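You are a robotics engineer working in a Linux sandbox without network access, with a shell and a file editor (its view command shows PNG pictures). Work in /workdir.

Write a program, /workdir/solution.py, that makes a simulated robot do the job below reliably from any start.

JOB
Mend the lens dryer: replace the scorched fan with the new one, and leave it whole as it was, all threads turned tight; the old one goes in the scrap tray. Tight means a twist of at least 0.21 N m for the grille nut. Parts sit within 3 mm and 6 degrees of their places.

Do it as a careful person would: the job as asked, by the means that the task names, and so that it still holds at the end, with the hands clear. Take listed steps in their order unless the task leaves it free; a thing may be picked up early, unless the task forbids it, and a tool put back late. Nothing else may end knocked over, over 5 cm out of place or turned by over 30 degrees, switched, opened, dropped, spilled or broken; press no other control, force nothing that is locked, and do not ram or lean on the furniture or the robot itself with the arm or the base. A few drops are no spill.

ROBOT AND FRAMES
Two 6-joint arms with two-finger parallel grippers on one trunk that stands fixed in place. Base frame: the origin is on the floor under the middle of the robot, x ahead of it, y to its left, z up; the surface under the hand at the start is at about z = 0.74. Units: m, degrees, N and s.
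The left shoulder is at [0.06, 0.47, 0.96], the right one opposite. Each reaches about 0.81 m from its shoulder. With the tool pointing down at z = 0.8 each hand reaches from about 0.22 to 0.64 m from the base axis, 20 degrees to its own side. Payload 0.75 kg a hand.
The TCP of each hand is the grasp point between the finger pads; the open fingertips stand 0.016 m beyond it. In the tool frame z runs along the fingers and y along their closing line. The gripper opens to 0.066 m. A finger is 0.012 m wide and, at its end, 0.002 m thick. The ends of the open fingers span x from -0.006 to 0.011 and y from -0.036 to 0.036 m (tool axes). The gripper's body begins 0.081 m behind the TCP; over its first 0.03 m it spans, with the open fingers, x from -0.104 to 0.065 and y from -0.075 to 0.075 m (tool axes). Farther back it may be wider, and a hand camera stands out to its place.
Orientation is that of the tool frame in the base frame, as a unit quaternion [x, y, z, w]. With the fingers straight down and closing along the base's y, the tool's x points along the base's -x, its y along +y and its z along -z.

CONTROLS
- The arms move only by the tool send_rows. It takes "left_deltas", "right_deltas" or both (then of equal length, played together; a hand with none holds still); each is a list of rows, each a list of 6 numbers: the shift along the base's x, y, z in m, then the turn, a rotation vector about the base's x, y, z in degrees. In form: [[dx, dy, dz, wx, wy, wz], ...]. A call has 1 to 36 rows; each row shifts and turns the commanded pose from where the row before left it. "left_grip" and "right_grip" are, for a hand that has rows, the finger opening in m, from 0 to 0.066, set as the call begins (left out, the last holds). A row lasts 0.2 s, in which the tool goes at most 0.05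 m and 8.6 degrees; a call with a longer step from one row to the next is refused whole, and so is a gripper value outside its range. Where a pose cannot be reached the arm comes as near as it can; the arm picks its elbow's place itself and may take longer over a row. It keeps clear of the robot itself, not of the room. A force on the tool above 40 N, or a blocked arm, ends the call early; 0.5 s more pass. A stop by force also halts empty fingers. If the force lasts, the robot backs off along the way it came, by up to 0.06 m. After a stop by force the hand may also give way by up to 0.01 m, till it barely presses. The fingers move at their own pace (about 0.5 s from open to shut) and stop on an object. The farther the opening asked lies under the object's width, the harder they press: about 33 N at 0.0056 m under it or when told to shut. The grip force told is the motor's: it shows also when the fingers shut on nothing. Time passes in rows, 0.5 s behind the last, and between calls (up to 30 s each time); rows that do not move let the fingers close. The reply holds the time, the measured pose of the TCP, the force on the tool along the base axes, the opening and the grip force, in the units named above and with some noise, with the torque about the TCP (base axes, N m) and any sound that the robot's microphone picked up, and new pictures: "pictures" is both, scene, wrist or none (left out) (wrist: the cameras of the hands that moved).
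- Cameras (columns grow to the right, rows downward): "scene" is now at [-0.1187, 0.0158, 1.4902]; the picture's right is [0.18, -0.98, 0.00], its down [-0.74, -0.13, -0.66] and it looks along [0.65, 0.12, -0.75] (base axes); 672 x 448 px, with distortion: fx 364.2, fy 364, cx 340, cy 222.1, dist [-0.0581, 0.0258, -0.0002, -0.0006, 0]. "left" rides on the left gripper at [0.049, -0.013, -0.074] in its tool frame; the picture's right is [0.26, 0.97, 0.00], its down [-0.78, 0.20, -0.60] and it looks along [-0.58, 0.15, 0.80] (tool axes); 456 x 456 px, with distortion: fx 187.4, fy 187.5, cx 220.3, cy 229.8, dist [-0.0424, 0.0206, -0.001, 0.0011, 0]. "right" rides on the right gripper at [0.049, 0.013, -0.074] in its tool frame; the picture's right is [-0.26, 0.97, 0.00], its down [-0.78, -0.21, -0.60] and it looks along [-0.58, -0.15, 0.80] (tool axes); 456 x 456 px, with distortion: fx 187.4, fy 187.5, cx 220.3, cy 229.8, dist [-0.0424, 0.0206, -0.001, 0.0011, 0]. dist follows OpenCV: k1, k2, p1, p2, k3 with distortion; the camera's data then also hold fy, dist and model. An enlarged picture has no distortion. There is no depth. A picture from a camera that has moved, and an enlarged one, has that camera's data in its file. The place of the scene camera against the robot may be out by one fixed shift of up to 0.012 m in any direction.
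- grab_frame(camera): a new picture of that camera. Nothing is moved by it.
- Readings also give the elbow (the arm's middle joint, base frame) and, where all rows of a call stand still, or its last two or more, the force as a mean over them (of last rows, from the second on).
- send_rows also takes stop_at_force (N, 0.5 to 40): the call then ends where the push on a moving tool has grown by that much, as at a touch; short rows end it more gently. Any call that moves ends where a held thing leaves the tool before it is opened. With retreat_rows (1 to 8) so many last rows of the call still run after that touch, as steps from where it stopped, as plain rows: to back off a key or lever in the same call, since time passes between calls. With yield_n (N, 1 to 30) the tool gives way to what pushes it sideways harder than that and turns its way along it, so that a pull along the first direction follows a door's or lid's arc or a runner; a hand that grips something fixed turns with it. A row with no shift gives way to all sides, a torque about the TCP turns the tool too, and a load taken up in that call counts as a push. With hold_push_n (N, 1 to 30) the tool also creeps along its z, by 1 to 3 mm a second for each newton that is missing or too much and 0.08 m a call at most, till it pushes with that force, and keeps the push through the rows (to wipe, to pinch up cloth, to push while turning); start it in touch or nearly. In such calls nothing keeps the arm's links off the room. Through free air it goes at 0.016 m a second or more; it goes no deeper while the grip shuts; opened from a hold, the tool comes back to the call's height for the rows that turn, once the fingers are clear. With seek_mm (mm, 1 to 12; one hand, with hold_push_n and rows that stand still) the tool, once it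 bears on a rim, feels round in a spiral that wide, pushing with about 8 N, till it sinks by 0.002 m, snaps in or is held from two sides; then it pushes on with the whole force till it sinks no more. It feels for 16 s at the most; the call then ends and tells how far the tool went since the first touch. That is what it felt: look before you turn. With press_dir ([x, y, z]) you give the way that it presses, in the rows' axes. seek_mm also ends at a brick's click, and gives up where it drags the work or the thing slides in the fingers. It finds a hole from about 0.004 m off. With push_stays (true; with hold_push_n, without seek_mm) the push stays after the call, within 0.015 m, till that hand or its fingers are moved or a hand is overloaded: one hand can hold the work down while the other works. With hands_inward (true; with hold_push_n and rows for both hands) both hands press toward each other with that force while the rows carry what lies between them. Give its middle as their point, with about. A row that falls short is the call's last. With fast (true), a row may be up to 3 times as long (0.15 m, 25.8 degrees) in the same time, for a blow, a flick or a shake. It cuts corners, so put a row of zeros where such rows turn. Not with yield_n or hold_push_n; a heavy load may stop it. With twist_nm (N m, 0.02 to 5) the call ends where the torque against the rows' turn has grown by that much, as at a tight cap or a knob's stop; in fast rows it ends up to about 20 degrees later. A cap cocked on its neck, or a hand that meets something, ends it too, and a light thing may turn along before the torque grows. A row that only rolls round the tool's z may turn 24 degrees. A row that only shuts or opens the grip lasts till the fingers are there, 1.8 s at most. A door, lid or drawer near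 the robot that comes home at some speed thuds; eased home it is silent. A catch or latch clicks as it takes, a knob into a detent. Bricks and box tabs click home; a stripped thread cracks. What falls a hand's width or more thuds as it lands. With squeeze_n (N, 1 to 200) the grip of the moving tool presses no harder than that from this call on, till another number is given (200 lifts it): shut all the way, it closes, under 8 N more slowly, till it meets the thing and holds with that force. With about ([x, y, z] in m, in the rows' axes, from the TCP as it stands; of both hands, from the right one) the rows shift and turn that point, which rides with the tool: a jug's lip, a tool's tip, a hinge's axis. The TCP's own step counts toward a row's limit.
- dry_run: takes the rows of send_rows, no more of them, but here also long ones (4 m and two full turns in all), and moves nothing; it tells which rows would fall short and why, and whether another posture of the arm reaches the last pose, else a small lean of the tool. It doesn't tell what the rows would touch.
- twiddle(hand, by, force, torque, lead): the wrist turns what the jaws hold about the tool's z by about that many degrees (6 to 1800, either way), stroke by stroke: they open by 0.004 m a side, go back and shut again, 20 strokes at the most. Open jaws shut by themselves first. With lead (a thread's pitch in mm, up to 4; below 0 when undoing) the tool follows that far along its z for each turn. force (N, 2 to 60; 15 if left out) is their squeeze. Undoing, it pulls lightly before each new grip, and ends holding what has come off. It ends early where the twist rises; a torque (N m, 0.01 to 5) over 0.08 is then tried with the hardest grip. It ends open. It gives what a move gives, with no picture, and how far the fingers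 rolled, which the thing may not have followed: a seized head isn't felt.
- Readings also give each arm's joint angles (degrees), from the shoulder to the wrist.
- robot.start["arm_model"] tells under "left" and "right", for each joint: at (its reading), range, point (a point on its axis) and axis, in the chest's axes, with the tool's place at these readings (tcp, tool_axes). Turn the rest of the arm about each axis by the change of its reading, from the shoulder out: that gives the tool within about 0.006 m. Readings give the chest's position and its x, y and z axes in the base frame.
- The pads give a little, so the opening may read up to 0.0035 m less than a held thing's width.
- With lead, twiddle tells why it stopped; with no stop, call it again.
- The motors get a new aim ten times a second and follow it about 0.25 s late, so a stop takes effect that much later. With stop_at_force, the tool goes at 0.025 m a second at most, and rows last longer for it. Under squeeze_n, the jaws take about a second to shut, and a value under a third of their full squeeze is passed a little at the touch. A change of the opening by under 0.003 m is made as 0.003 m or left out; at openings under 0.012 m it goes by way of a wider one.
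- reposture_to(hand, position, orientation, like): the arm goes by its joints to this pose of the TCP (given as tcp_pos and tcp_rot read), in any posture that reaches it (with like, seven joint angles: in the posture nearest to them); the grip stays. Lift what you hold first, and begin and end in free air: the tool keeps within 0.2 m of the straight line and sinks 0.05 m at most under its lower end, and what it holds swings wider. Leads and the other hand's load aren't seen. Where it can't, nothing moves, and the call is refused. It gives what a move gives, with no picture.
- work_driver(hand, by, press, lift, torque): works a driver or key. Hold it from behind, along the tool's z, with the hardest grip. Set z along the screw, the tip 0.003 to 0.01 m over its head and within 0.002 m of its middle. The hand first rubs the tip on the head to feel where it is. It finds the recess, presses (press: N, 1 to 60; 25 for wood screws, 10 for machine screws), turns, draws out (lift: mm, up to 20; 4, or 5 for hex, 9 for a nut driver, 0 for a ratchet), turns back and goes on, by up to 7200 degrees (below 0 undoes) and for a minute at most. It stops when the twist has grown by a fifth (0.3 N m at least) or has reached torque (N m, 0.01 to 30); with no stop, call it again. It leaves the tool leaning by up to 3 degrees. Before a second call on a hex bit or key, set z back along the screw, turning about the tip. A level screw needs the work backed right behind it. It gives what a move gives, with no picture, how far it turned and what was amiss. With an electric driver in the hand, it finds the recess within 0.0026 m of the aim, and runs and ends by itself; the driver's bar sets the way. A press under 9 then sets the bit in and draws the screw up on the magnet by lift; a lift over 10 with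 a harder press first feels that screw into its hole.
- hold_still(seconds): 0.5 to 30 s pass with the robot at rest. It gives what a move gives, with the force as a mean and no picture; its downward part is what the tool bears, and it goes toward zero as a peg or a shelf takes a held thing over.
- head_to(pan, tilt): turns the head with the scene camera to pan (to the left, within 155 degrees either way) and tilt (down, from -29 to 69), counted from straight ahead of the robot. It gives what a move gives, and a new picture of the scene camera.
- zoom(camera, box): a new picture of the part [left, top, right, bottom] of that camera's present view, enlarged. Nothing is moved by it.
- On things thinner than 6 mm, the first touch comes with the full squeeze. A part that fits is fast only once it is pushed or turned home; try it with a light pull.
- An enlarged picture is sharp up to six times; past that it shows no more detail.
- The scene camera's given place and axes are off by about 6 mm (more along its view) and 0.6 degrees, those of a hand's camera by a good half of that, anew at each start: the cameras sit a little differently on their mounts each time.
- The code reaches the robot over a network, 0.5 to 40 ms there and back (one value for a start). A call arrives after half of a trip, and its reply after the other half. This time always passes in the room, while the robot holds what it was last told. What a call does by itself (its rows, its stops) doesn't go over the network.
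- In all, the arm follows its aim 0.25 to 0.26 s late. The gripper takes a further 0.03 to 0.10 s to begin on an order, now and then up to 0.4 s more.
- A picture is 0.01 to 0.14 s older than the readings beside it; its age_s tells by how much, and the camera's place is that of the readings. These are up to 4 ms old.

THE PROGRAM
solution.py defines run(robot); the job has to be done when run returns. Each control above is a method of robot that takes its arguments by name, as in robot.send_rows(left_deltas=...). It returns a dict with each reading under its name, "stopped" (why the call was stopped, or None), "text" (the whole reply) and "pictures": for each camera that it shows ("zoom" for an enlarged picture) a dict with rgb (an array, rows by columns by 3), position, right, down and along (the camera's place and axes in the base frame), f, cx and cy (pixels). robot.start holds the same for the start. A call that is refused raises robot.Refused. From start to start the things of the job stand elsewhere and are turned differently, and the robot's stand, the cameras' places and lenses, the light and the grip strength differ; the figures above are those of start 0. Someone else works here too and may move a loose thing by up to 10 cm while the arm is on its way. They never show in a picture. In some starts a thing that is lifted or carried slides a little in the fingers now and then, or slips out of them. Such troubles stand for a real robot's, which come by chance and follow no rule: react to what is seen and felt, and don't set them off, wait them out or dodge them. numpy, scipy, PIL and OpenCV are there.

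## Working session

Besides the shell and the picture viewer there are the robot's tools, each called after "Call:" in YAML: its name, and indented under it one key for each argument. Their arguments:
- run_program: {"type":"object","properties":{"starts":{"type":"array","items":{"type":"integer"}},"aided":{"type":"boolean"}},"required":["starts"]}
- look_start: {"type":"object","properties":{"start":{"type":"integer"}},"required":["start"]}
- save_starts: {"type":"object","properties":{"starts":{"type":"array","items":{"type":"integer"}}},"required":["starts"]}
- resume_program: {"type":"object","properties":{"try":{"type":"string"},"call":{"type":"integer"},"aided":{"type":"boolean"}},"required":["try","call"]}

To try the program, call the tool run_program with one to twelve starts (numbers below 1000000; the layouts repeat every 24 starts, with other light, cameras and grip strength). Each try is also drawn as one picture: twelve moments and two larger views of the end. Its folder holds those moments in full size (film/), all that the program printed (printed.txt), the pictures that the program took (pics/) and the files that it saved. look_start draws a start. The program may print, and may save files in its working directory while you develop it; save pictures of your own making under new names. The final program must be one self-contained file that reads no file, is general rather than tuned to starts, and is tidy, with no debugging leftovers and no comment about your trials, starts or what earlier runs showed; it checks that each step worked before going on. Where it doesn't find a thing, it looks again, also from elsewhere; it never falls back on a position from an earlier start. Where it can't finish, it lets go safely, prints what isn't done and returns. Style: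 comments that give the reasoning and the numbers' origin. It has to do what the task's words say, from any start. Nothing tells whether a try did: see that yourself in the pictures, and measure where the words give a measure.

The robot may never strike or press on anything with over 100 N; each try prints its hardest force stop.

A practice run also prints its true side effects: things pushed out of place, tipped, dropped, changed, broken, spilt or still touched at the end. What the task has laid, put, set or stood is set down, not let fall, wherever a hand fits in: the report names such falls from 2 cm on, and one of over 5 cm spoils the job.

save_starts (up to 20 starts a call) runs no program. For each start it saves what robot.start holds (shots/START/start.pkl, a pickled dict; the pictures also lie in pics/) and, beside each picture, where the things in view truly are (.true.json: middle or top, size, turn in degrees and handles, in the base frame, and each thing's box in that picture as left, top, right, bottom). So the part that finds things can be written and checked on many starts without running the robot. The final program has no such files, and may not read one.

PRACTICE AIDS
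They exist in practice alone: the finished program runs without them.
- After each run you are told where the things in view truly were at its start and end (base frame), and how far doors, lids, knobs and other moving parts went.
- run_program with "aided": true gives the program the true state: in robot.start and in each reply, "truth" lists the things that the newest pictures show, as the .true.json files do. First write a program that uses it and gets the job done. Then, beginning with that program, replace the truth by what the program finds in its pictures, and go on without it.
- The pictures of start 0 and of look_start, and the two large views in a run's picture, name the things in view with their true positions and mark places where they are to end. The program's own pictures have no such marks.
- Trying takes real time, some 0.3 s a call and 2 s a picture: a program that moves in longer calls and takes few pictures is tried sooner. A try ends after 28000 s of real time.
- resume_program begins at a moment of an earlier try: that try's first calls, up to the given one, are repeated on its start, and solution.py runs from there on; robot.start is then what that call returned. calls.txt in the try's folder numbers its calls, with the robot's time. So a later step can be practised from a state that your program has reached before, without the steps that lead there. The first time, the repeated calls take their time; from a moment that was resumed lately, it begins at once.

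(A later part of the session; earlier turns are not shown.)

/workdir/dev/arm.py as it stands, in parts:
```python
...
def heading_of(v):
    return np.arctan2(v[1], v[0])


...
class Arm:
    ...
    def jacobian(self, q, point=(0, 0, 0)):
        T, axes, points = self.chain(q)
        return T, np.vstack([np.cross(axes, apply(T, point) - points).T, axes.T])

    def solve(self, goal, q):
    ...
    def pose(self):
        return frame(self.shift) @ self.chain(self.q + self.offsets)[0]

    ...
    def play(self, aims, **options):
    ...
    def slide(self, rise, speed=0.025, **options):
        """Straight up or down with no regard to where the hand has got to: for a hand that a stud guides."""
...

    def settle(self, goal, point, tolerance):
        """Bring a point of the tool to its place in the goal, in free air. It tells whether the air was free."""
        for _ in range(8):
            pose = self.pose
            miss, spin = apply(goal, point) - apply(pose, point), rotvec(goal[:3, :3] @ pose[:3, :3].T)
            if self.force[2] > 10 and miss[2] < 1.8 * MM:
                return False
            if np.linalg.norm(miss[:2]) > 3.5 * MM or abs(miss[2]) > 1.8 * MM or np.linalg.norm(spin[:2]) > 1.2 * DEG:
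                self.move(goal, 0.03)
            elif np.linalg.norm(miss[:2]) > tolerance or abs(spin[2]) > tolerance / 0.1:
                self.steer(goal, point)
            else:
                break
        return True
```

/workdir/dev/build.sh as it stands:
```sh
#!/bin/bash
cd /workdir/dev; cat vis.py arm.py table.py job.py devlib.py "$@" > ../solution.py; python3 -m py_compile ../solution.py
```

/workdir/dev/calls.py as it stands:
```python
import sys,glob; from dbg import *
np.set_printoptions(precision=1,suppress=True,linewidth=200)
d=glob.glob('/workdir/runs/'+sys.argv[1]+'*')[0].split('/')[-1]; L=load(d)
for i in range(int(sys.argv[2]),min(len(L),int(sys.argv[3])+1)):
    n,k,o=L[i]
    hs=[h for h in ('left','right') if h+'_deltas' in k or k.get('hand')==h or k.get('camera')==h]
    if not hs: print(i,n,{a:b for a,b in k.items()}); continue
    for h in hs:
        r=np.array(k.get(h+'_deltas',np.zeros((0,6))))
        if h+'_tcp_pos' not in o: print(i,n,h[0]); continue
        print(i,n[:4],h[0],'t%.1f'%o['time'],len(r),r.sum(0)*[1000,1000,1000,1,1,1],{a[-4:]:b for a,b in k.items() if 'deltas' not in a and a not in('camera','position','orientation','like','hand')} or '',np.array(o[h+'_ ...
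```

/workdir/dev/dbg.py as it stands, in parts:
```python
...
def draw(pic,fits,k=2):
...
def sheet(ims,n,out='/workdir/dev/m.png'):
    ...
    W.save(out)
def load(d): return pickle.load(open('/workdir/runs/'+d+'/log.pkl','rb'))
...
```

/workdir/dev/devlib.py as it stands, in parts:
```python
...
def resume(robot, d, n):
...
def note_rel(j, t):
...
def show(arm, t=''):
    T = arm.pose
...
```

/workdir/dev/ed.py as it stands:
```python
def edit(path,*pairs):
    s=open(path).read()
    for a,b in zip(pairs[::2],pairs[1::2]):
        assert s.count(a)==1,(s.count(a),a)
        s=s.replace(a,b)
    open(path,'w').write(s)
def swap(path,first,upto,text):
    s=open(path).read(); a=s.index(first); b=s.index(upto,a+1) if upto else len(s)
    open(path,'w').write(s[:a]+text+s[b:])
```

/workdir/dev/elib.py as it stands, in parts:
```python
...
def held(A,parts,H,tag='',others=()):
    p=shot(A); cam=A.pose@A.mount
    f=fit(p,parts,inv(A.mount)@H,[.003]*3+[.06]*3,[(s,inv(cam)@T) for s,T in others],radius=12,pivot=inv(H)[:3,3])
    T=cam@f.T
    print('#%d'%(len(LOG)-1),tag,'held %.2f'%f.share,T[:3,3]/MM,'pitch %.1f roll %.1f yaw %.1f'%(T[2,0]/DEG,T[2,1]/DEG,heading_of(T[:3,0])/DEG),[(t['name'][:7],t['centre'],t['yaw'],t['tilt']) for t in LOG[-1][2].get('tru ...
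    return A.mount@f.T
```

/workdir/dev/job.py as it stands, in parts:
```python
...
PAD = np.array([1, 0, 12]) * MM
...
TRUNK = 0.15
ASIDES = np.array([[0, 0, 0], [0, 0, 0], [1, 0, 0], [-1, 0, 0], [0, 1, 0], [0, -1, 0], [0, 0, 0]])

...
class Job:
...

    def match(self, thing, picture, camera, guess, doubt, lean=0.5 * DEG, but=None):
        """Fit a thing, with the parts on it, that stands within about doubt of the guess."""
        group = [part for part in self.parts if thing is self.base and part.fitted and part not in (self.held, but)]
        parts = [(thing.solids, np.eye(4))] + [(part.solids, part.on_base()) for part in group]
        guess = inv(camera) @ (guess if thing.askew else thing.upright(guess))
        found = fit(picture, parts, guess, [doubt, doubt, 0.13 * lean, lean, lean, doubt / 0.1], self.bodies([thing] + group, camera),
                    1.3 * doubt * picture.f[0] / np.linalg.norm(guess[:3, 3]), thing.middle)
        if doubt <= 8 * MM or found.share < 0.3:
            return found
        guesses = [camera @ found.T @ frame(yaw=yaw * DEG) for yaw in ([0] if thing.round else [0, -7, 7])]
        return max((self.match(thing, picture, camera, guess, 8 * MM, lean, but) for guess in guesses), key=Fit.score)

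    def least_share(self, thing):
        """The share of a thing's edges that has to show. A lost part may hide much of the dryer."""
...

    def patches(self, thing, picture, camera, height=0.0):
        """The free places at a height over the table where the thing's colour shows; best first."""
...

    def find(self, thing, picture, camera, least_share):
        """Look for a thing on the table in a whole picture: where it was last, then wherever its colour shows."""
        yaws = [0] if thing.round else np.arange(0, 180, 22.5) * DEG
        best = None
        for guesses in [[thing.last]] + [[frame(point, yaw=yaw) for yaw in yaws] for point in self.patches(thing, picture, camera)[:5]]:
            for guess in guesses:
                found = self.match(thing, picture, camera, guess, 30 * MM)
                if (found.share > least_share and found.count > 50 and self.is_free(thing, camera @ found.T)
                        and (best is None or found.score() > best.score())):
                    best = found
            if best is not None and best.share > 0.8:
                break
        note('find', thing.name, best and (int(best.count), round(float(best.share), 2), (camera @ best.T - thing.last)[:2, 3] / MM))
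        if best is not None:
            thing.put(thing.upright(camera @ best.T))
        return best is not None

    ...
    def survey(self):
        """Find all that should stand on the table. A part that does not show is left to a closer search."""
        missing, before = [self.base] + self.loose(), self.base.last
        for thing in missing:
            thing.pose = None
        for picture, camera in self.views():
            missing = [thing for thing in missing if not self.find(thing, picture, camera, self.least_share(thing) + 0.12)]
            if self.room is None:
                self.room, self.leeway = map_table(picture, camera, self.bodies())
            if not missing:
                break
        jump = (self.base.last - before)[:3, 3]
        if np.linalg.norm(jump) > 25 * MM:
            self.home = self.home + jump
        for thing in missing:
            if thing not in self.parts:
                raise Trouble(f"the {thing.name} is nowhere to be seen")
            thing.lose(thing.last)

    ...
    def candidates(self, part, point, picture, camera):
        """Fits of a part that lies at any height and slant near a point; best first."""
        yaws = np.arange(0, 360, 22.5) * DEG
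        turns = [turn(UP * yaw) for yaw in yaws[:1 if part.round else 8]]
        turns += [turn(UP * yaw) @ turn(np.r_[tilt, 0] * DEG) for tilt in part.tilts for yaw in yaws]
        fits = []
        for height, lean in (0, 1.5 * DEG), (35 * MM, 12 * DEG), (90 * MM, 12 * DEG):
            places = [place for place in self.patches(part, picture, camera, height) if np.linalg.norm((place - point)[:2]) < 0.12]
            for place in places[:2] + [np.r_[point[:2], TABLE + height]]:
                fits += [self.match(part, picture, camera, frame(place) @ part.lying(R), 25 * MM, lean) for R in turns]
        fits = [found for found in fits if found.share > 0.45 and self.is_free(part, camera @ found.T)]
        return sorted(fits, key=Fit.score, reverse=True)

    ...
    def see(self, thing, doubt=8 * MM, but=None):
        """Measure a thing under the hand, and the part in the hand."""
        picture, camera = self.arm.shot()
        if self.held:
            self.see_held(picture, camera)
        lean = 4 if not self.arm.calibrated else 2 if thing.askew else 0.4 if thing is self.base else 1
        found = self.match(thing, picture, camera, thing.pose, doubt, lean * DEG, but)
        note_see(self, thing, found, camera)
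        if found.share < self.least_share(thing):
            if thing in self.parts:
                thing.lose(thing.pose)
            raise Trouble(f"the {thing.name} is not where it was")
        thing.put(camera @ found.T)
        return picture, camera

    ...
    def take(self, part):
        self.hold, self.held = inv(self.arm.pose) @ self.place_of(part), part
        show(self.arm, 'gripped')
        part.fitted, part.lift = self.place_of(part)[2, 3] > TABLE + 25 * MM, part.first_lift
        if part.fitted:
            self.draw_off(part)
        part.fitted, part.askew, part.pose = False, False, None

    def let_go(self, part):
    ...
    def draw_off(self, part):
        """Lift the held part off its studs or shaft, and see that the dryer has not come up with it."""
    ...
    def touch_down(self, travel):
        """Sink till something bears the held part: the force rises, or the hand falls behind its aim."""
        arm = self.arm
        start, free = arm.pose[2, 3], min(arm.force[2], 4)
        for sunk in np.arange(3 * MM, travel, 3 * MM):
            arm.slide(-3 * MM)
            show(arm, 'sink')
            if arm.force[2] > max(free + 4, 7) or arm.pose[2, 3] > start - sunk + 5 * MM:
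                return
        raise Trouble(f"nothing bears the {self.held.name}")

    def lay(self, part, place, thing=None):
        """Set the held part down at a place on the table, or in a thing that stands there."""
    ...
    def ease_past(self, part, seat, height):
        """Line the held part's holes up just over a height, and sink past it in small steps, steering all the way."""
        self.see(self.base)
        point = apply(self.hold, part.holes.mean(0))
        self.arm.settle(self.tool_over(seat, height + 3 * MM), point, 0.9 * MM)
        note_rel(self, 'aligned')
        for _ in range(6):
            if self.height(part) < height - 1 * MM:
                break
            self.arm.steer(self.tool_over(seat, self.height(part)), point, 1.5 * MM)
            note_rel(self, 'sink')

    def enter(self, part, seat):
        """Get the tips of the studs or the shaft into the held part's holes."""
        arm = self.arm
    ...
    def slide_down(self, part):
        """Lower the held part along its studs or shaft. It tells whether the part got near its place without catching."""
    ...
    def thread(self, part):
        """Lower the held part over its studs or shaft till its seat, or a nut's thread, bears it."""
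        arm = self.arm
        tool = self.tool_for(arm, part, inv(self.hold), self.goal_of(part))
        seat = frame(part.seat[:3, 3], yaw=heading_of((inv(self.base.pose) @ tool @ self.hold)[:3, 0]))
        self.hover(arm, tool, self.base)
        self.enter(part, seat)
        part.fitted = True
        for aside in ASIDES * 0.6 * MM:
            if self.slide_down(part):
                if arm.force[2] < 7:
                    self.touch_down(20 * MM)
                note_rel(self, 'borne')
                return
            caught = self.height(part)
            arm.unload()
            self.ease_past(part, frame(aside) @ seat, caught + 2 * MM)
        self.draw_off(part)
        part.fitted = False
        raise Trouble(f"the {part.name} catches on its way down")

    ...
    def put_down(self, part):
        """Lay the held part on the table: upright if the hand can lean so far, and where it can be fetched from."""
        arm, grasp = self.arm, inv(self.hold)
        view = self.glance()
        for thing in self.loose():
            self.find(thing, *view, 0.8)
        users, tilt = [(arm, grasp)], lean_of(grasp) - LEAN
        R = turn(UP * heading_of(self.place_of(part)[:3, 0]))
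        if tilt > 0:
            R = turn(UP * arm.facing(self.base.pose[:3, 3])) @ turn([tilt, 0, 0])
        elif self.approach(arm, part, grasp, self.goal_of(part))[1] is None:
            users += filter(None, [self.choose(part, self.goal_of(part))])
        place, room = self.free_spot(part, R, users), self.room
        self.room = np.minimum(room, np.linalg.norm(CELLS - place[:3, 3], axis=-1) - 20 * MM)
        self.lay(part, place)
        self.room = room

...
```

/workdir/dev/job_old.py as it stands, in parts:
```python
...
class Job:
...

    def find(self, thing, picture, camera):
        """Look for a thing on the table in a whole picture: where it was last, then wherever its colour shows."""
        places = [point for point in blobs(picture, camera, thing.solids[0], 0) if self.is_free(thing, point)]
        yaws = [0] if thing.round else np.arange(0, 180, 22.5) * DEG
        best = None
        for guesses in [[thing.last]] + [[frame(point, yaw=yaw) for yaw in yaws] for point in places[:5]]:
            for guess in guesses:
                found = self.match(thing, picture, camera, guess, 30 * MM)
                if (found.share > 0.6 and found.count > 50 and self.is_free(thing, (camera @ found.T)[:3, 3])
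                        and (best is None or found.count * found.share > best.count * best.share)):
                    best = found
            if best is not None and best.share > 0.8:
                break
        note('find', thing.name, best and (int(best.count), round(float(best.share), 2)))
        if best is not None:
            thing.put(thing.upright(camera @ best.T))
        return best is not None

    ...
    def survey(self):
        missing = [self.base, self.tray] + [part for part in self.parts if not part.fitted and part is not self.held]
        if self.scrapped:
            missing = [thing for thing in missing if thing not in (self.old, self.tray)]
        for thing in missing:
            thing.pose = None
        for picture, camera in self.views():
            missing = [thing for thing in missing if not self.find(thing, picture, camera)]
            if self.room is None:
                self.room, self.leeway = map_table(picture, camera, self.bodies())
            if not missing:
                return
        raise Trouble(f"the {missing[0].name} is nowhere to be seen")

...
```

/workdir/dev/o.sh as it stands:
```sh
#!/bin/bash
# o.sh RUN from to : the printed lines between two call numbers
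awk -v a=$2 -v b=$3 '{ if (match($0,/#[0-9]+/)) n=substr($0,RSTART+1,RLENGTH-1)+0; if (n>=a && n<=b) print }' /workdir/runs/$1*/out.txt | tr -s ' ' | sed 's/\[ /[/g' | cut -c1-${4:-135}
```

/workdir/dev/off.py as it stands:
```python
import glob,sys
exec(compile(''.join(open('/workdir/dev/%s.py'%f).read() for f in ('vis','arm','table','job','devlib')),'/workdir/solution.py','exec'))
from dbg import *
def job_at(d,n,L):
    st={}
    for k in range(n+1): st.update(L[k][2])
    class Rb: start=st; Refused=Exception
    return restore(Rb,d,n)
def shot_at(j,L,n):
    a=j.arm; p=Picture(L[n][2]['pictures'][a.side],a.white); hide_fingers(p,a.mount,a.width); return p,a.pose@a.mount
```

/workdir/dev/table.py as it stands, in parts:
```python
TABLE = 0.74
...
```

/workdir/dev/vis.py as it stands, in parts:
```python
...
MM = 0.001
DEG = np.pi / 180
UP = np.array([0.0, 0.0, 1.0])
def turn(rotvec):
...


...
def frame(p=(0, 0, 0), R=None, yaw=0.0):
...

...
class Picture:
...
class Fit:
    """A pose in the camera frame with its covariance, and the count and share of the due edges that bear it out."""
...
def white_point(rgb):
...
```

```bash
cd /workdir/dev; cat > e32.py <<'E'
from off import *
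import off
d='040_start125'; L=load(d); ims=[]
f0=off.fit; fs=[]
def g(*a,**k): fs.append(f0(*a,**k)); return fs[-1]
off.fit=g
def crop(p,f):
    uv=f.edges.uv; k=4 if np.ptp(uv,axis=0).max()<100 else 2
    c=((uv.min(0)+uv.max(0))/2).astype(int)*k; im=draw(p,[f],k); return im[max(c[1]-210,0):c[1]+210,max(c[0]-210,0):c[0]+210]
j=job_at(d,5,L); data=L[3][2]['pictures']['scene'] if L[3][0]=='head_to' else None
print([l[0] for l in L[:6]])
p=Picture(data,white_point(data['rgb']))
for guess in j.tray.pose, frame([0.497,0.39,TABLE],yaw=-np.pi/2):
    f=j.match(j.tray,p,p.told,guess,8*MM); print(f.share,f.count,(p.told@f.T)[:3,3]/MM); ims.append(crop(p,f))
print(np.array(j.patches(j.tray,p,p.told))/MM)
j=job_at(d,274,L); p,cam=shot_at(j,L,274)
for guess,db in (j.tray.pose,25), (frame([0.497,0.39,TABLE],yaw=-np.pi/2),8):
    f=j.match(j.tray,p,cam,guess,db*MM); print(f.share,f.count,(cam@f.T)[:3,3]/MM); ims.append(crop(p,f))
sheet(ims,4)
E
python3 e32.py
```

```text
['start', 'send_rows', 'send_rows', 'head_to', 'send_rows', 'grab_frame']
0.640625 123 [473.1 384.7 739.7]
0.5677083333333334 109 [478.5 389.0 739.4]
[[477.5 387.5 740.0]]
0.3804347826086957 35 [474.0 395.0 739.5]
1.0 117 [492.2 395.2 739.6]
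```

View /workdir/dev/m.png

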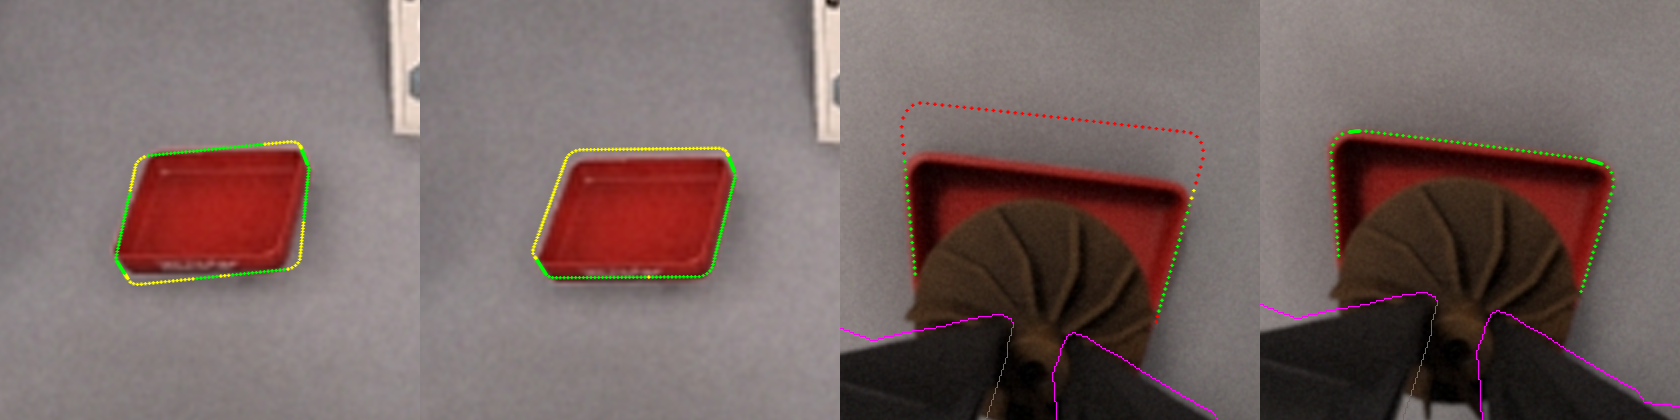

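Call:
save_starts:
  starts: [125,101,5,29]

```text
shots/125: start.pkl, pics/000_scene.true.json, pics/000_right.true.json, pics/000_left.true.json
shots/101: start.pkl, pics/000_scene.true.json, pics/000_right.true.json, pics/000_left.true.json
shots/5: start.pkl, pics/000_scene.true.json, pics/000_right.true.json, pics/000_left.true.json
shots/29: start.pkl, pics/000_scene.true.json, pics/000_right.true.json, pics/000_left.true.json
```

```bash
cd /workdir; python3 - <<'E'
import json,glob,collections
S=collections.defaultdict(lambda:collections.defaultdict(list))
for f in glob.glob('shots/*/pics/*scene*.true.json')+glob.glob('shots/*/*scene*.true.json'):
    T=json.load(open(f)); T=T if isinstance(T,list) else T.get('things',T)
    for t in T:
        if 'size' in t: S[t['name']][tuple(t['size'])].append(int(f.split('/')[1]))
for k,v in S.items():
    if 'sun' not in k: print(k,{a:sorted(b) if len(v)>1 else len(b) for a,b in v.items()})
E
for r in 037 038 039 040; do for d in runs/$r*; do echo -n "${d#runs/*_start}:$(grep -m1 'find scrap' $d/out.txt | cut -d, -f2)/$(grep -m1 'see scrap' $d/out.txt | awk '{print $5}' | cut -d/ -f1) "; done; done
```

```text
dryer base {(0.164, 0.112, 0.111): 27}
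new fan {(0.066, 0.066, 0.025): 27}
fan shroud {(0.144, 0.092, 0.028): 27}
heater plate {(0.144, 0.092, 0.015): 27}
top grille {(0.144, 0.092, 0.015): 27}
grille nut {(0.029, 0.029, 0.015): 54}
scrap {(0.124, 0.104): 27}
scrap tray {(0.13, 0.11, 0.025): 25}
leaflet {(0.42, 0.193, 0.265): 23}
55: 0.97/0.98 64: 0.79/1.00 72: 0.8/1.00 75: 0.9/0.99 100: 0.96/1.00 101: 0.98/0.96 102: 0.94/0.99 104: 0.97/1.00 105: 1.0/ 106: 0.92/1.00 107: 0.94/1.00 108: 0.91/1.00 109: 0.93/1.00 110: 0.97/ 97: 1.0/0.99 98: 0.93/0.97 101: 1.0/1.00 102: 0.94/1.00 105: 0.98/1.00 110: 0.97/1.00 111: 0.8/0.99 113: 0.8/1.00 114: 0.92/0.97 115: 0.97/1.00 116: 1.0/0.99 117: 0.94/0.99 118: 0.98/1.00 119: 0.97/1.00 113: 0.85/1.00 115: 0.98/1.00 117: 1.0/1.00 120: 0.95/1.00 121: 0.69/1.00 122: 0.93/1.00 123: 0.98/0.99 124: 0.97/1.00 125: 0.65/0.38 126: 0.95/1.00 127: 0.99/1.00 128: 0.94/1.00 
```

```bash
cd /workdir/dev; cat > e33.py <<'E'
from off import *
import json, multiprocessing as mp
def one(d):
    d=d.split('/')[-1]; L=load(d); s=int(d.split('start')[1])
    T=json.load(open('/workdir/shots/%d/pics/000_scene.true.json'%(s%24))); T=T if isinstance(T,list) else T.get('things',T); T={t['name']:t for t in T}
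    class R0: start=L[0][2]; Refused=Exception
    data=L[3][2]['pictures']['scene']; p=Picture(data,white_point(data['rgb'])); out=[]
    for lean in 0.5,3,5:
        j=Job(R0); m0=j.match; sh={}
        def m(th,p,c,g,db,l=None,but=None):
            f=m0(th,p,c,g,db,lean*DEG,but); sh[th]=max(sh.get(th,0),f.share*(f.count>50)); return f
        j.match=m
        for th,n in (j.base,'dryer base'),(j.tray,'scrap'),(j.new,'new fan'):
            j.find(th,p,p.told,0.57); t=T[n]; c=np.array(t.get('centre',t.get('middle',t.get('top'))))
            out.append([sh[th]*100,*((th.pose[:2,3]-c[:2])/MM),(heading_of(th.pose[:3,0])/DEG-t.get('yaw',0)+90)%180-90])
    return np.array(out).reshape(3,3,4)
A=np.array(mp.Pool(6).map(one,sorted(glob.glob('/workdir/runs/040*')+glob.glob('/workdir/runs/039*')+glob.glob('/workdir/runs/037*'))))
for k in range(3):
    for i in range(3):
        a=A[:,k,i]; rel=np.linalg.norm(a[:,1:3]-A[:,k,0,1:3],axis=1)
        print(k,i,'share',np.percentile(a[:,0],[0,10,50]),'err',np.percentile(np.linalg.norm(a[:,1:3],axis=1),[50,90,100]),'rel',np.percentile(rel,[50,90,100]),'yaw %.1f'%np.abs(a[:,3]).max())
E
python3 e33.py
```

```text
find dryer (643, 0.93, array([422.1,  13.4]))
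find scrap tray (187, 0.97, array([496.5, 329.8]))
find new fan (129, 0.98, array([ 288.7, -206.4]))
find dryer (650, 0.93, array([423.8,  14.1]))
find scrap tray (192, 1.0, array([505.2, 334.7]))
find new fan (131, 0.99, array([ 289.8, -207.0]))
find dryer (650, 0.93, array([424.3,  14.2]))
find scrap tray (192, 1.0, array([508.5, 336.4]))
find new fan (131, 0.99, array([ 290.4, -207.3]))
find dryer (590, 0.9, array([378.3,  17.5]))
find scrap tray (168, 0.88, array([480.2, 332.2]))
find new fan (132, 1.0, array([ 437.7, -189.4]))
find dryer (592, 0.87, array([380.0,  17.7]))
find scrap tray (183, 0.95, array([491.2, 338.4]))
find new fan (132, 1.0, array([ 439.8, -190.2]))
find dryer (576, 0.88, array([382.4,  17.6]))
find scrap tray (183, 0.95, array([496.3, 341.3]))
find new fan (132, 1.0, array([ 441.1, -190.7]))
find dryer (565, 0.88, array([354.3,  39.2]))
find scrap tray (188, 0.98, array([452.7, 328.1]))
find new fan (132, 1.0, array([ 402.8, -323.6]))
find dryer (567, 0.88, array([356.2,  39.8]))
find scrap tray (188, 0.98, array([458.9, 331.8]))
find new fan (132, 1.0, array([ 404.4, -324.7]))
find dryer (564, 0.88, array([356.4,  39.9]))
find scrap tray (188, 0.98, array([462.3, 333.7]))
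find new fan (132, 1.0, array([ 405.2, -325.2]))
find dryer (610, 0.89, array([375.3,  -8.3]))
find scrap tray (187, 0.97, array([561.3, 365.2]))
find new fan (132, 1.0, array([ 515.4, -287.2]))
find dryer (632, 0.91, array([368.3,  -8.2]))
find scrap tray (186, 0.97, array([560.6, 364.8]))
find new fan (132, 1.0, array([ 516.6, -287.7]))
find dryer (631, 0.91, array([367.1,  -8.2]))
find scrap tray (186, 0.97, array([560.1, 364.5]))
find new fan (132, 1.0, array([ 518.8, -288.7]))
find dryer (587, 0.88, array([347.2,   6.0]))
find scrap tray (192, 1.0, array([507.4, 383.2]))
find new fan (132, 1.0, array([ 408.3, -165.0]))
find dryer (588, 0.87, array([346.6,   5.9]))
find scrap tray (192, 1.0, array([513.0, 386.6]))
find new fan (132, 1.0, array([ 409.7, -165.5]))
find dryer (590, 0.88, array([346.7,   5.9]))
find scrap tray (192, 1.0, array([515.7, 388.2]))
find new fan (132, 1.0, array([ 410.8, -165.8]))
find dryer (646, 0.91, array([397.1, -28.7]))
find scrap tray (181, 0.94, array([560.2, 360.1]))
find new fan (132, 1.0, array([ 566.8, -302.5]))
find dryer (681, 0.93, array([390.1, -27.8]))
find scrap tray (184, 0.96, array([559.6, 359.8]))
find new fan (132, 1.0, array([ 568.0, -303.0]))
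find dryer (693, 0.93, array([388.9, -27.7]))
find scrap tray (185, 0.96, array([559.0, 359.5]))
find new fan (132, 1.0, array([ 570.4, -304.0]))
find dryer (670, 0.9, array([357.8,  78.9]))
find scrap tray (164, 0.85, array([439.9, 353.7]))
find new fan (128, 0.97, array([ 317.6, -220.0]))
find dryer (697, 0.9, array([363.5,  81.4]))
find scrap tray (186, 0.97, array([449.1, 359.8]))
find new fan (128, 0.97, array([ 319.8, -221.2]))
find dryer (699, 0.91, array([364.3,  81.5]))
find scrap tray (180, 0.94, array([452.7, 362.1]))
find new fan (130, 0.98, array([ 320.9, -221.8]))
find dryer (687, 0.88, array([370.0,  46.0]))
find scrap tray (189, 0.98, array([504.4, 326.2]))
find new fan (132, 1.0, array([ 442.9, -140.1]))
find dryer (698, 0.89, array([371.5,  45.4]))
find scrap tray (185, 0.96, array([512.6, 330.5]))
find new fan (132, 1.0, array([ 444.4, -140.5]))
find dryer (701, 0.9, array([371.7,  45.5]))
find scrap tray (189, 0.98, array([511.1, 329.7]))
find new fan (132, 1.0, array([ 445.1, -140.7]))
find dryer (669, 0.91, array([358.3,  65.5]))
find scrap tray (154, 0.8, array([436.3, 339.6]))
find new fan (130, 0.98, array([ 328.9, -231.5]))
find dryer (669, 0.89, array([363.7,  66.4]))
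find scrap tray (181, 0.94, array([444.7, 344.1]))
find new fan (130, 0.98, array([ 330.8, -232.5]))
find dryer (667, 0.89, array([365.8,  65.9]))
find scrap tray (180, 0.94, array([449.5, 347.0]))
find new fan (130, 0.98, array([ 332.0, -233.2]))
find dryer (676, 0.9, array([357.9,  78.9]))
find scrap tray (153, 0.8, array([441.5, 354.6]))
find new fan (128, 0.97, array([ 317.7, -220.0]))
find dryer (693, 0.9, array([363.5,  81.1]))
find scrap tray (192, 1.0, array([449.1, 359.7]))
find new fan (128, 0.97, array([ 319.8, -221.2]))
find dryer (692, 0.9, array([364.4,  81.3]))
find scrap tray (192, 1.0, array([452.7, 362.0]))
find new fan (128, 0.97, array([ 321.0, -221.9]))
find dryer (659, 0.9, array([412.4, -54.5]))
find scrap tray (189, 0.98, array([544.6, 346.0]))
find new fan (130, 0.98, array([ 300.8, -228.4]))
find dryer (677, 0.9, array([408.1, -53.6]))
find scrap tray (189, 0.98, array([546.8, 347.2]))
find new fan (130, 0.98, array([ 301.3, -228.7]))
find dryer (680, 0.91, array([407.6, -53.5]))
find scrap tray (189, 0.98, array([547.7, 347.7]))
find new fan (130, 0.98, array([ 302.1, -229.1]))
find dryer (594, 0.9, array([367.1,  48.2]))
find scrap tray (187, 0.97, array([456.7, 348.8]))
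find new fan (127, 0.96, array([ 282.6, -289.9]))
find dryer (603, 0.9, array([361.0,  49.8]))
find scrap tray (183, 0.95, array([457.6, 349.4]))
find new fan (129, 0.98, array([ 283.2, -290.4]))
find dryer (604, 0.9, array([360.5,  49.9]))
find scrap tray (184, 0.96, array([457.8, 349.5]))
find new fan (129, 0.98, array([ 283.9, -291.0]))
find dryer (543, 0.83, array([347.8, -26.7]))
find scrap tray (173, 0.9, array([535.8, 335.4]))
find new fan (112, 1.0, array([517.2,   4.1]))
find dryer (558, 0.84, array([349.7, -25.5]))
find scrap tray (179, 0.93, array([546.9, 341.4]))
find new fan (111, 1.0, array([520.3,   3.8]))
find dryer (557, 0.84, array([350.4, -25.5]))
find scrap tray (179, 0.93, array([552.7, 344.4]))
find new fan (111, 1.0, array([521.6,   3.7]))
find dryer (682, 0.93, array([429.4, -54.9]))
find scrap tray (184, 0.96, array([558.7, 335.5]))
find new fan (128, 0.97, array([ 321.3, -226.2]))
find dryer (690, 0.94, array([432.8, -54.6]))
find scrap tray (185, 0.96, array([570.0, 341.5]))
find new fan (130, 0.98, array([ 323.2, -227.2]))
find dryer (690, 0.94, array([434.2, -55.0]))
find scrap tray (187, 0.97, array([575.5, 344.2]))
find new fan (130, 0.98, array([ 324.4, -227.8]))
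find dryer (613, 0.93, array([367.1, 119.4]))
find scrap tray (192, 1.0, array([429.5, 357.9]))
find new fan (131, 0.99, array([363.6, -73.5]))
find dryer (609, 0.92, array([368.9, 121.4]))
find scrap tray (191, 0.99, array([435.5, 362.6]))
find new fan (132, 1.0, array([365.5, -73.9]))
find dryer (608, 0.92, array([370.1, 121.8]))
find scrap tray (190, 0.99, array([439.7, 365.4]))
find new fan (132, 1.0, array([366.7, -74.1]))
find dryer (691, 0.92, array([375.3,  -7.3]))
find scrap tray (180, 0.94, array([542.9, 333.9]))
find new fan (129, 0.98, array([ 434.1, -216.4]))
find dryer (708, 0.93, array([377.2,  -7.1]))
find scrap tray (178, 0.93, array([550.7, 338.2]))
find new fan (131, 0.99, array([ 435.9, -217.1]))
find dryer (707, 0.93, array([377.6,  -7.2]))
find scrap tray (178, 0.93, array([553.7, 339.7]))
find new fan (131, 0.99, array([ 436.7, -217.4]))
find dryer (615, 0.89, array([328.1,  18.9]))
find scrap tray (124, 0.65, array([473.6, 384.9]))
find new fan (132, 1.0, array([ 392.0, -150.2]))
find dryer (626, 0.89, array([335.2,  17.4]))
find scrap tray (192, 1.0, array([485.8, 393.2]))
find new fan (132, 1.0, array([ 394.0, -150.8]))
find dryer (630, 0.9, array([336.6,  17.2]))
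find scrap tray (192, 1.0, array([493.6, 398.1]))
find new fan (132, 1.0, array([ 395.1, -151.2]))
find dryer (652, 0.96, array([393.8, -37.7]))
find scrap tray (183, 0.95, array([552.7, 342.0]))
find new fan (132, 1.0, array([ 560.6, -304.3]))
find dryer (652, 0.95, array([394.1, -36.4]))
find scrap tray (183, 0.95, array([560.0, 345.9]))
find new fan (132, 1.0, array([ 562.4, -305.1]))
find dryer (651, 0.96, array([394.8, -36.6]))
find scrap tray (183, 0.95, array([564.1, 348.0]))
find new fan (132, 1.0, array([ 562.9, -305.3]))
find dryer (632, 0.91, array([347.3,  17.4]))
find scrap tray (188, 0.98, array([446.9, 330.4]))
find new fan (132, 1.0, array([ 401.8, -138.8]))
find dryer (634, 0.91, array([348.0,  17.2]))
find scrap tray (187, 0.97, array([453.2, 334.1]))
find new fan (132, 1.0, array([ 403.3, -139.2]))
find dryer (633, 0.91, array([348.1,  17.1]))
find scrap tray (187, 0.97, array([456.2, 335.9]))
find new fan (132, 1.0, array([ 404.2, -139.4]))
find dryer (627, 0.92, array([329.6,  89.6]))
find scrap tray (187, 0.97, array([456.9, 330.8]))
find new fan (130, 0.98, array([ 339.6, -164.6]))
find dryer (640, 0.92, array([328.1,  90.2]))
find scrap tray (186, 0.97, array([460.7, 332.9]))
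find new fan (130, 0.98, array([ 340.8, -165.0]))
find dryer (643, 0.92, array([328.0,  90.3]))
find scrap tray (186, 0.97, array([462.3, 333.8]))
find new fan (130, 0.98, array([ 341.5, -165.3]))
find dryer (679, 0.87, array([372.2,  -6.6]))
find scrap tray (132, 0.69, array([483.2, 338.3]))
find new fan (127, 0.96, array([ 437.7, -252.8]))
find dryer (686, 0.88, array([380.5,  -8.2]))
find scrap tray (187, 0.97, array([495.8, 345.7]))
find new fan (129, 0.98, array([ 439.5, -253.6]))
find dryer (688, 0.89, array([382.0,  -8.3]))
find scrap tray (190, 0.99, array([500.9, 348.6]))
find new fan (129, 0.98, array([ 440.6, -254.1]))
find dryer (682, 0.9, array([336.8,  13.0]))
find scrap tray (179, 0.93, array([497.9, 332.5]))
find new fan (127, 0.96, array([ 366.7, -163.5]))
find dryer (706, 0.91, array([337.2,  14.5]))
find scrap tray (187, 0.97, array([504.9, 336.4]))
find new fan (126, 0.95, array([ 367.9, -164.0]))
find dryer (708, 0.91, array([337.4,  14.6]))
find scrap tray (190, 0.99, array([507.2, 337.6]))
find new fan (127, 0.96, array([ 368.7, -164.3]))
find dryer (650, 0.83, array([392.5,  24.1]))
find scrap tray (176, 0.92, array([541.2, 321.5]))
find new fan (132, 1.0, array([ 491.5, -131.4]))
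find dryer (684, 0.87, array([396.7,  23.7]))
find scrap tray (178, 0.93, array([552.0, 326.8]))
find new fan (132, 1.0, array([ 492.7, -131.7]))
find dryer (688, 0.87, array([397.4,  23.7]))
find scrap tray (178, 0.93, array([556.1, 328.8]))
find new fan (132, 1.0, array([ 493.1, -131.8]))
find dryer (686, 0.88, array([369.9,  46.1]))
find scrap tray (187, 0.97, array([504.3, 326.1]))
find new fan (130, 0.98, array([ 442.9, -140.1]))
find dryer (704, 0.9, array([372.2,  45.2]))
find scrap tray (186, 0.97, array([512.0, 330.1]))
find new fan (132, 1.0, array([ 444.3, -140.5]))
find dryer (703, 0.9, array([372.3,  45.3]))
find scrap tray (192, 1.0, array([513.1, 330.8]))
find new fan (132, 1.0, array([ 445.1, -140.7]))
find dryer (694, 0.92, array([375.2,  -7.3]))
find scrap tray (192, 1.0, array([543.5, 334.3]))
find new fan (131, 0.99, array([ 434.2, -216.4]))
find dryer (709, 0.93, array([377.2,  -7.2]))
find scrap tray (192, 1.0, array([550.9, 338.2]))
find new fan (132, 1.0, array([ 436.3, -217.3]))
find dryer (710, 0.93, array([377.6,  -7.2]))
find scrap tray (192, 1.0, array([553.9, 339.8]))
find new fan (132, 1.0, array([ 437.3, -217.7]))
find dryer (556, 0.85, array([356.8, -31.8]))
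find scrap tray (183, 0.95, array([544.3, 332.8]))
find new fan (113, 0.99, array([529.0,  -0.6]))
find dryer (560, 0.84, array([356.4, -30.8]))
find scrap tray (184, 0.96, array([553.0, 337.3]))
find new fan (113, 1.0, array([531.4,  -0.8]))
find dryer (562, 0.84, array([356.7, -30.7]))
find scrap tray (184, 0.96, array([557.1, 339.4]))
find new fan (115, 1.0, array([532.1,  -0.8]))
find dryer (610, 0.94, array([417.1,   7.1]))
find scrap tray (190, 0.99, array([496.1, 327.2]))
find new fan (130, 0.98, array([ 280.4, -214.2]))
find dryer (606, 0.93, array([415.4,   8.1]))
find scrap tray (189, 0.98, array([502.2, 330.6]))
find new fan (131, 0.99, array([ 281.7, -214.9]))
find dryer (606, 0.93, array([415.3,   8.1]))
find scrap tray (188, 0.98, array([505.1, 332.2]))
find new fan (132, 1.0, array([ 282.5, -215.4]))
find dryer (594, 0.91, array([385.1,  12.6]))
find scrap tray (180, 0.94, array([458.1, 337.0]))
find new fan (132, 1.0, array([ 367.9, -192.0]))
find dryer (595, 0.91, array([385.9,  13.1]))
find scrap tray (183, 0.95, array([465.0, 341.1]))
find new fan (132, 1.0, array([ 369.6, -192.8]))
find dryer (594, 0.91, array([386.3,  13.1]))
find scrap tray (183, 0.95, array([468.0, 342.9]))
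find new fan (132, 1.0, array([ 370.6, -193.2]))
0 0 share [83.3 86.3 90.1] err [11.0 18.4 26.7] rel [0.0 0.0 0.0] yaw 1.5
0 1 share [64.6 80.1 95.6] err [13.0 24.0 29.0] rel [ 4.5  9.5 16.6] yaw 7.3
0 2 share [96.2 96.7 99.2] err [11.6 20.3 28.1] rel [2.7 5.2 7.1] yaw 80.4
1 0 share [84.2 87.2 90.4] err [10.1 17.0 25.1] rel [0.0 0.0 0.0] yaw 1.3
1 1 share [92.7 94.0 96.9] err [14.2 23.6 28.5] rel [ 6.6 13.2 14.1] yaw 1.2
1 2 share [ 95.5  97.5 100.0] err [11.7 20.3 26.4] rel [ 2.8  5.8 14.0] yaw 79.5
2 0 share [84.1 87.5 90.6] err [ 9.8 16.9 24.6] rel [0.0 0.0 0.0] yaw 1.2
2 1 share [92.7 93.6 97.4] err [14.6 24.0 29.3] rel [ 9.8 14.5 15.3] yaw 1.8
2 2 share [ 96.2  97.7 100.0] err [12.3 19.8 25.6] rel [ 2.9  6.0 17.4] yaw 79.6
```

```bash
cd /workdir/dev; ./o.sh 040_start125 411 470 130| grep -v -E '^find|see dryer' | cut -c1-100; python3 calls.py 040_start125 411 419 | cut -c1-120
```

```text
 #411 held fan shroud 0.71/173 pad at [-0.2 0.1 -0.8] [0.2 -2.7 0.3] org [-55.1 -0.7 24.2] ax [2.7 0
 #419 aligned [0.6 -1.2 56.6 0.6 -0.9 56.2] tilt [0.2 -0.3] F [2.6 -4.6 5.3] w23.0
 #420 sink [0.4 -0.7 56.2 0.4 -0.3 56.0] tilt [0.1 -0.2] F [0.7 -4.7 4.6] w23.0
 #421 sink [0.4 -0.7 55.9 0.4 -0.3 55.7] tilt [0.1 -0.3] F [-1.0 -2.5 6.3] w23.0
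 #422 sink [0.3 -0.2 55.1 0.3 -0.9 54.7] tilt [0.2 -0.8] F [-1.5 -1.4 7.8] w23.0
 #423 sink [0.3 -0.7 54.9 0.3 -0.9 54.4] tilt [0.2 -0.9] F [-4.6 3.8 6.2] w23.0
 #424 sink [0.3 -0.7 54.7 0.3 -0.9 54.1] tilt [0.3 -0.9] F [-4.1 3.2 7.8] w23.0
 #425 sink [0.3 -0.4 54.6 0.3 -0.7 53.8] tilt [0.4 -1.4] F [-3.3 0.6 9.7] w23.0
 #428 held fan shroud 0.75/185 pad at [1.3 -0.2 -0.8] [0.3 -0.6 0.3] org [-53.9 -1.3 22.9] ax [3.3 1
 #430 aligned [-0.5 -0.3 59.8 -0.5 -0.5 59.8] tilt [0.0 -0.6] F [-6.8 8.5 -2.0] w23.0
 #431 sink [-0.5 -0.7 59.7 -0.5 -0.6 59.7] tilt [-0.0 -0.4] F [-5.4 5.2 0.9] w23.0
 #432 sink [-0.4 -0.5 58.3 -0.4 -0.4 58.7] tilt [-0.2 -0.4] F [-4.6 2.6 5.6] w23.0
 #433 sink [-0.4 -0.5 56.9 -0.4 -0.3 57.4] tilt [-0.2 -0.4] F [-8.6 9.1 5.1] w23.0
 #434 sink [-0.2 0.1 56.7 -0.2 -0.1 57.3] tilt [-0.3 -0.4] F [-5.7 3.3 8.9] w23.0
 #435 sink [-0.2 0.2 55.8 -0.2 -0.1 56.6] tilt [-0.4 -0.4] F [-5.1 2.4 11.9] w23.0
 #436 sink [-0.4 -0.1 54.7 -0.4 -0.5 55.6] tilt [-0.4 -0.4] F [-4.5 3.6 10.8] w23.0
 #441 held fan shroud 0.77/189 pad at [-0.5 0.3 0.6] [0.1 -0.4 0.2] org [-54.6 -1.2 23.1] ax [3.6 1.
 #442 aligned [0.2 -0.5 59.3 0.2 -1.1 60.2] tilt [-0.4 -0.0] F [-3.2 -0.7 -6.2] w23.0
 #443 sink [0.3 -0.4 59.6 0.3 -0.8 60.7] tilt [-0.5 -0.1] F [-2.1 -2.4 -2.5] w23.0
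 #444 sink [0.6 0.0 58.9 0.6 -0.6 60.1] tilt [-0.5 -0.4] F [-3.3 -0.7 0.3] w23.0
 #445 sink [0.2 -0.8 58.4 0.2 -0.3 59.4] tilt [-0.5 -0.3] F [-5.4 2.7 0.4] w23.0
 #446 sink [0.4 -1.0 58.0 0.4 -0.8 59.0] tilt [-0.5 -0.4] F [-4.4 1.3 1.5] w23.0
 #447 sink [0.4 -0.8 57.3 0.4 -0.7 58.3] tilt [-0.5 -0.4] F [-5.2 2.6 4.6] w23.0
 #448 sink [0.5 0.0 56.1 0.5 -0.1 57.3] tilt [-0.6 -0.7] F [-6.6 2.9 4.7] w23.0
 #449 down [0.7 -0.0 52.2 0.7 -0.2 54.0] tilt [-0.9 -0.7] F [-8.6 8.8 13.6] w23.1
 #455 held fan shroud 0.73/180 pad at [-0.5 -0.1 0.4] [0.1 0.2 0.4] org [-55.0 -1.7 23.7] ax [3.4 1.
 #456 aligned [0.3 0.1 59.3 0.3 -0.4 59.8] tilt [-0.3 -0.6] F [-5.9 3.4 -5.7] w23.1
 #457 sink [0.4 -0.1 59.5 0.4 -0.1 60.0] tilt [-0.2 -0.6] F [-6.5 2.8 -5.9] w23.1
 #458 sink [0.5 0.5 59.3 0.5 0.6 60.0] tilt [-0.3 -0.8] F [-0.6 -5.2 0.4] w23.1
 #459 sink [0.5 0.3 59.2 0.5 0.5 59.9] tilt [-0.3 -0.8] F [-1.3 -4.4 0.4] w23.1
 #460 sink [0.0 0.1 58.4 0.0 0.5 59.0] tilt [-0.3 -0.8] F [-4.9 -0.7 0.3] w23.1
 #461 sink [-0.1 0.1 57.9 -0.1 0.5 58.4] tilt [-0.3 -0.8] F [-2.7 -1.5 1.4] w23.1
 #462 sink [-0.5 0.1 57.8 -0.5 0.5 58.2] tilt [-0.2 -0.8] F [-4.8 2.4 2.2] w23.1
 #463 down [0.3 0.0 53.3 0.3 0.3 54.2] tilt [-0.4 -0.8] F [-6.3 3.1 9.2] w23.1
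 #468 held fan shroud 0.71/174 pad at [-0.2 -0.0 0.1] [-0.1 -0.3 0.4] org [-55.3 -2.1 23.5] ax [3.7 
411 grab_frame l
412 send l t593.9 2 [ -3.7   0.8 -15.    3.7   1.    0.7]  [324.4  52.1 860.6] F [-5.1, 7.9, 2.1] T [-0.28, -0.02, -0.24
413 send l t594.6 1 [ 0.5  0.6  0.1  0.1 -0.2  0.4]  [324.3  51.9 860.8] F [-3.6, 8.3, 2.1] T [-0.44, 0.02, -0.5] w23.0 
414 send l t595.4 1 [ 0.6  0.7  0.1  0.2 -0.2  0.3]  [324.3  51.9 860.8] F [-2.3, 5.1, 1.2] T [-0.28, 0.02, -0.45] w23.0
415 send l t596.1 1 [ 0.5  0.7  0.1  0.2 -0.1  0.3]  [324.   51.4 861.7] F [-3.4, 5.3, 2.0] T [-0.33, 0.06, -0.56] w23.0
416 send l t596.9 1 [ 0.9  0.9  0.1  0.2 -0.3  0.2]  [324.   51.4 861.7] F [-2.8, 6.6, 1.8] T [-0.36, 0.02, -0.58] w23.0
417 send l t597.6 1 [ 0.6  0.7  0.1  0.2 -0.2  0.2]  [324.   51.3 861.7] F [-1.6, 1.5, 4.6] T [-0.3, 0.14, -0.65] w23.0 
418 send l t598.3 1 [ 0.5  0.7  0.1  0.2 -0.1  0.2]  [323.8  51.3 862.1] F [-4.7, 7.5, 2.4] T [-0.47, 0.04, -0.7] w23.0 
419 send l t599.3 2 [-2.3  3.8 -5.4 -0.2  1.8 -0.5]  [323.9  51.6 861.4] F [2.6, -4.6, 5.3] T [-0.11, 0.07, -0.52] w23.0
```

```bash
cd /workdir/dev; cat > t.py <<'E'
from ed import *
edit('arm.py', '''    def settle(self''', '''    def wiggle(self, point):
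        """Rock a point of the tool to and fro, and then the tool about it, by the wrist alone."""
        J = self.jacobian(self.q + self.offsets, point)[1][np.ix_([0, 1, 5], [3, 4, 5])]
        ways = turn(UP * heading_of(self.pose[:3, 0])) * [3.5 * MM, 3.5 * MM, 2.5 * DEG]
        steps = np.c_[np.zeros((3, 3)), np.linalg.solve(J, ways).T]
        return self.play([self.aim + share * step for step in steps for share in (1, 1, 0, -1, -1, 0)])

    def settle(self''')
swap('job.py', '''        for aside in ASIDES * 0.6 * MM:''', '''        self.draw_off(part)
        part.fitted = False
        raise''', '''        for _ in range(6):
            if self.slide_down(part):
                self.touch_down(20 * MM)
                note_rel(self, 'borne')
                return
            arm.wiggle(PAD)
            note_rel(self, 'wiggled')
''')
edit('job.py', '''            arm.slide(-3 * MM)
            show(arm, 'sink')
            if arm.force[2] > max(free + 4, 7) or arm.pose[2, 3] > start - sunk + 5 * MM:
                return
''', '''            if arm.force[2] > max(free + 4, 7) or arm.pose[2, 3] > start - sunk + 5 * MM:
                return
            arm.slide(-3 * MM)
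            show(arm, 'sink')
''', "np.arange(3 * MM, travel, 3 * MM)", "np.arange(0, travel, 3 * MM)",
"found = self.match(thing, picture, camera, guess, 30 * MM)", "found = self.match(thing, picture, camera, guess, 30 * MM, 2.5 * DEG)",
"def find(self, thing, picture, camera, least_share):", "def find(self, thing, picture, camera):",
"found.share > least_share and", "found.share > self.least_share(thing) + 0.15 and",
"self.find(thing, picture, camera, self.least_share(thing) + 0.12)", "self.find(thing, picture, camera)",
"self.find(thing, *view, 0.8)", "self.find(thing, *view)",
'''        found = self.match(thing, picture, camera, thing.pose, doubt, lean * DEG, but)
        note_see''', '''        fits = []
        for aside in ASIDES[1:] * 0.7 * doubt:
            fits.append(self.match(thing, picture, camera, frame(aside) @ thing.pose, doubt, lean * DEG, but))
            if fits[-1].share > 0.7:
                break
        found = max(fits, key=Fit.score)
        note_see''',
", [0, -1, 0], [0, 0, 0]])", ", [0, -1, 0]])",
"doubt, lean=0.5 * DEG, but=None", "doubt, lean, but=None")
E
python3 t.py; cat > w.py <<'E'
def main(robot):
    t=robot.start['time']
    for d,n in ('040_start125',406),('039_start115',337),('039_start117',344),('039_start110',423),('039_start102',343):
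        l=[l for l in open('/workdir/runs/%s/calls.txt'%d)]
        if abs(pickle.load(open('/workdir/runs/%s/log.pkl'%d,'rb'))[n][2]['time']-t)<0.6: break
    else: print('no match',t); return
    j=resume(robot,d,n); part=j.held; arm=j.arm; note_rel(j,'at')
    for _ in range(6):
        if j.slide_down(part):
            j.touch_down(20*MM); note_rel(j,'borne'); break
        arm.wiggle(PAD); note_rel(j,'wiggled')
    j.see(j.base)
E
./build.sh w.py; echo "def note(*a): pass" >> off.py
```

```text
(no output)
```

Call:
resume_program:
  try: "040_start125"
  call: 406

```text
start 125: the program ran to its end; ended at 605 s after 9 calls; force stops 0; side effects: ld shroud is still touched; picture: runs/042_start125/film.png
truly, at the start (base frame, m): dryer base middle [0.34, 0.012, 0.795], turned -79.0 degrees; new fan middle [0.401, -0.159, 0.752], turned 111.0 degrees; fan shroud middle [0.34, 0.012, 0.794], turned -79.0 degrees; heater plate middle [0.34, 0.012, 0.815], turned -79.0 degrees; top grille middle [0.34, 0.012, 0.83], turned -79.0 degrees; grille nut middle [0.328, 0.071, 0.845], turned -79.0 degrees; grille nut middle [0.352, -0.047, 0.845], turned -79.0 degrees; scrap top [0.497, 0.39, 0.744], turned -90.0 degrees; leaflet middle [0.65, 0.039, 0.873], turned -99.0 degrees; scrap tray middle [0.497, 0.39, 0.752], turned -90.0 degrees
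truly, at the end (base frame, m): dryer base middle [0.338, 0.009, 0.795], turned -80.0 degrees; new fan middle [0.338, 0.009, 0.794], turned 155.0 degrees; fan shroud middle [0.338, 0.009, 0.797], turned -80.0 degrees; heater plate middle [0.484, 0.12, 0.747], turned -81.0 degrees; top grille middle [0.316, 0.22, 0.747], turned -80.0 degrees; grille nut middle [0.421, 0.158, 0.747], turned 166.0 degrees; grille nut middle [0.299, -0.144, 0.747], turned 103.0 degrees; scorched fan middle [0.495, 0.39, 0.756], turned 27.0 degrees; scrap top [0.497, 0.39, 0.744], turned -90.0 degrees; yellow show sunglasses left temple middle [0.37, -0.621, 0.767], turned to -0.0 degrees (shut 88.0, open 0.0); show sunglasses middle [0.297, -0.69, 0.762], turned -90.0 degrees; leaflet middle [0.65, 0.039, 0.873], turned -99.0 degrees; season sign middle [0.492, -0.69, 0.767], turned -90.0 degrees; yellow show sunglasses right temple middle [0.373, -0.759, 0.767], turned to 0.0 degrees (shut 88.0, open 0.0); scrap tray middle [0.497, 0.39, 0.752], turned -90.0 degrees; small mirror middle [0.542, -0.69, 0.784], turned -90.0 degrees
truly, parts that move: yellow show sunglasses left temple turns from 88 (shut) to 0 (open) degrees: -0 at the start, -0 to -0 on the way, -0 at the end; yellow show sunglasses right temple turns from 88 (shut) to 0 (open) degrees: 0 at the start, 0 to 0 on the way, 0 at the end
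```

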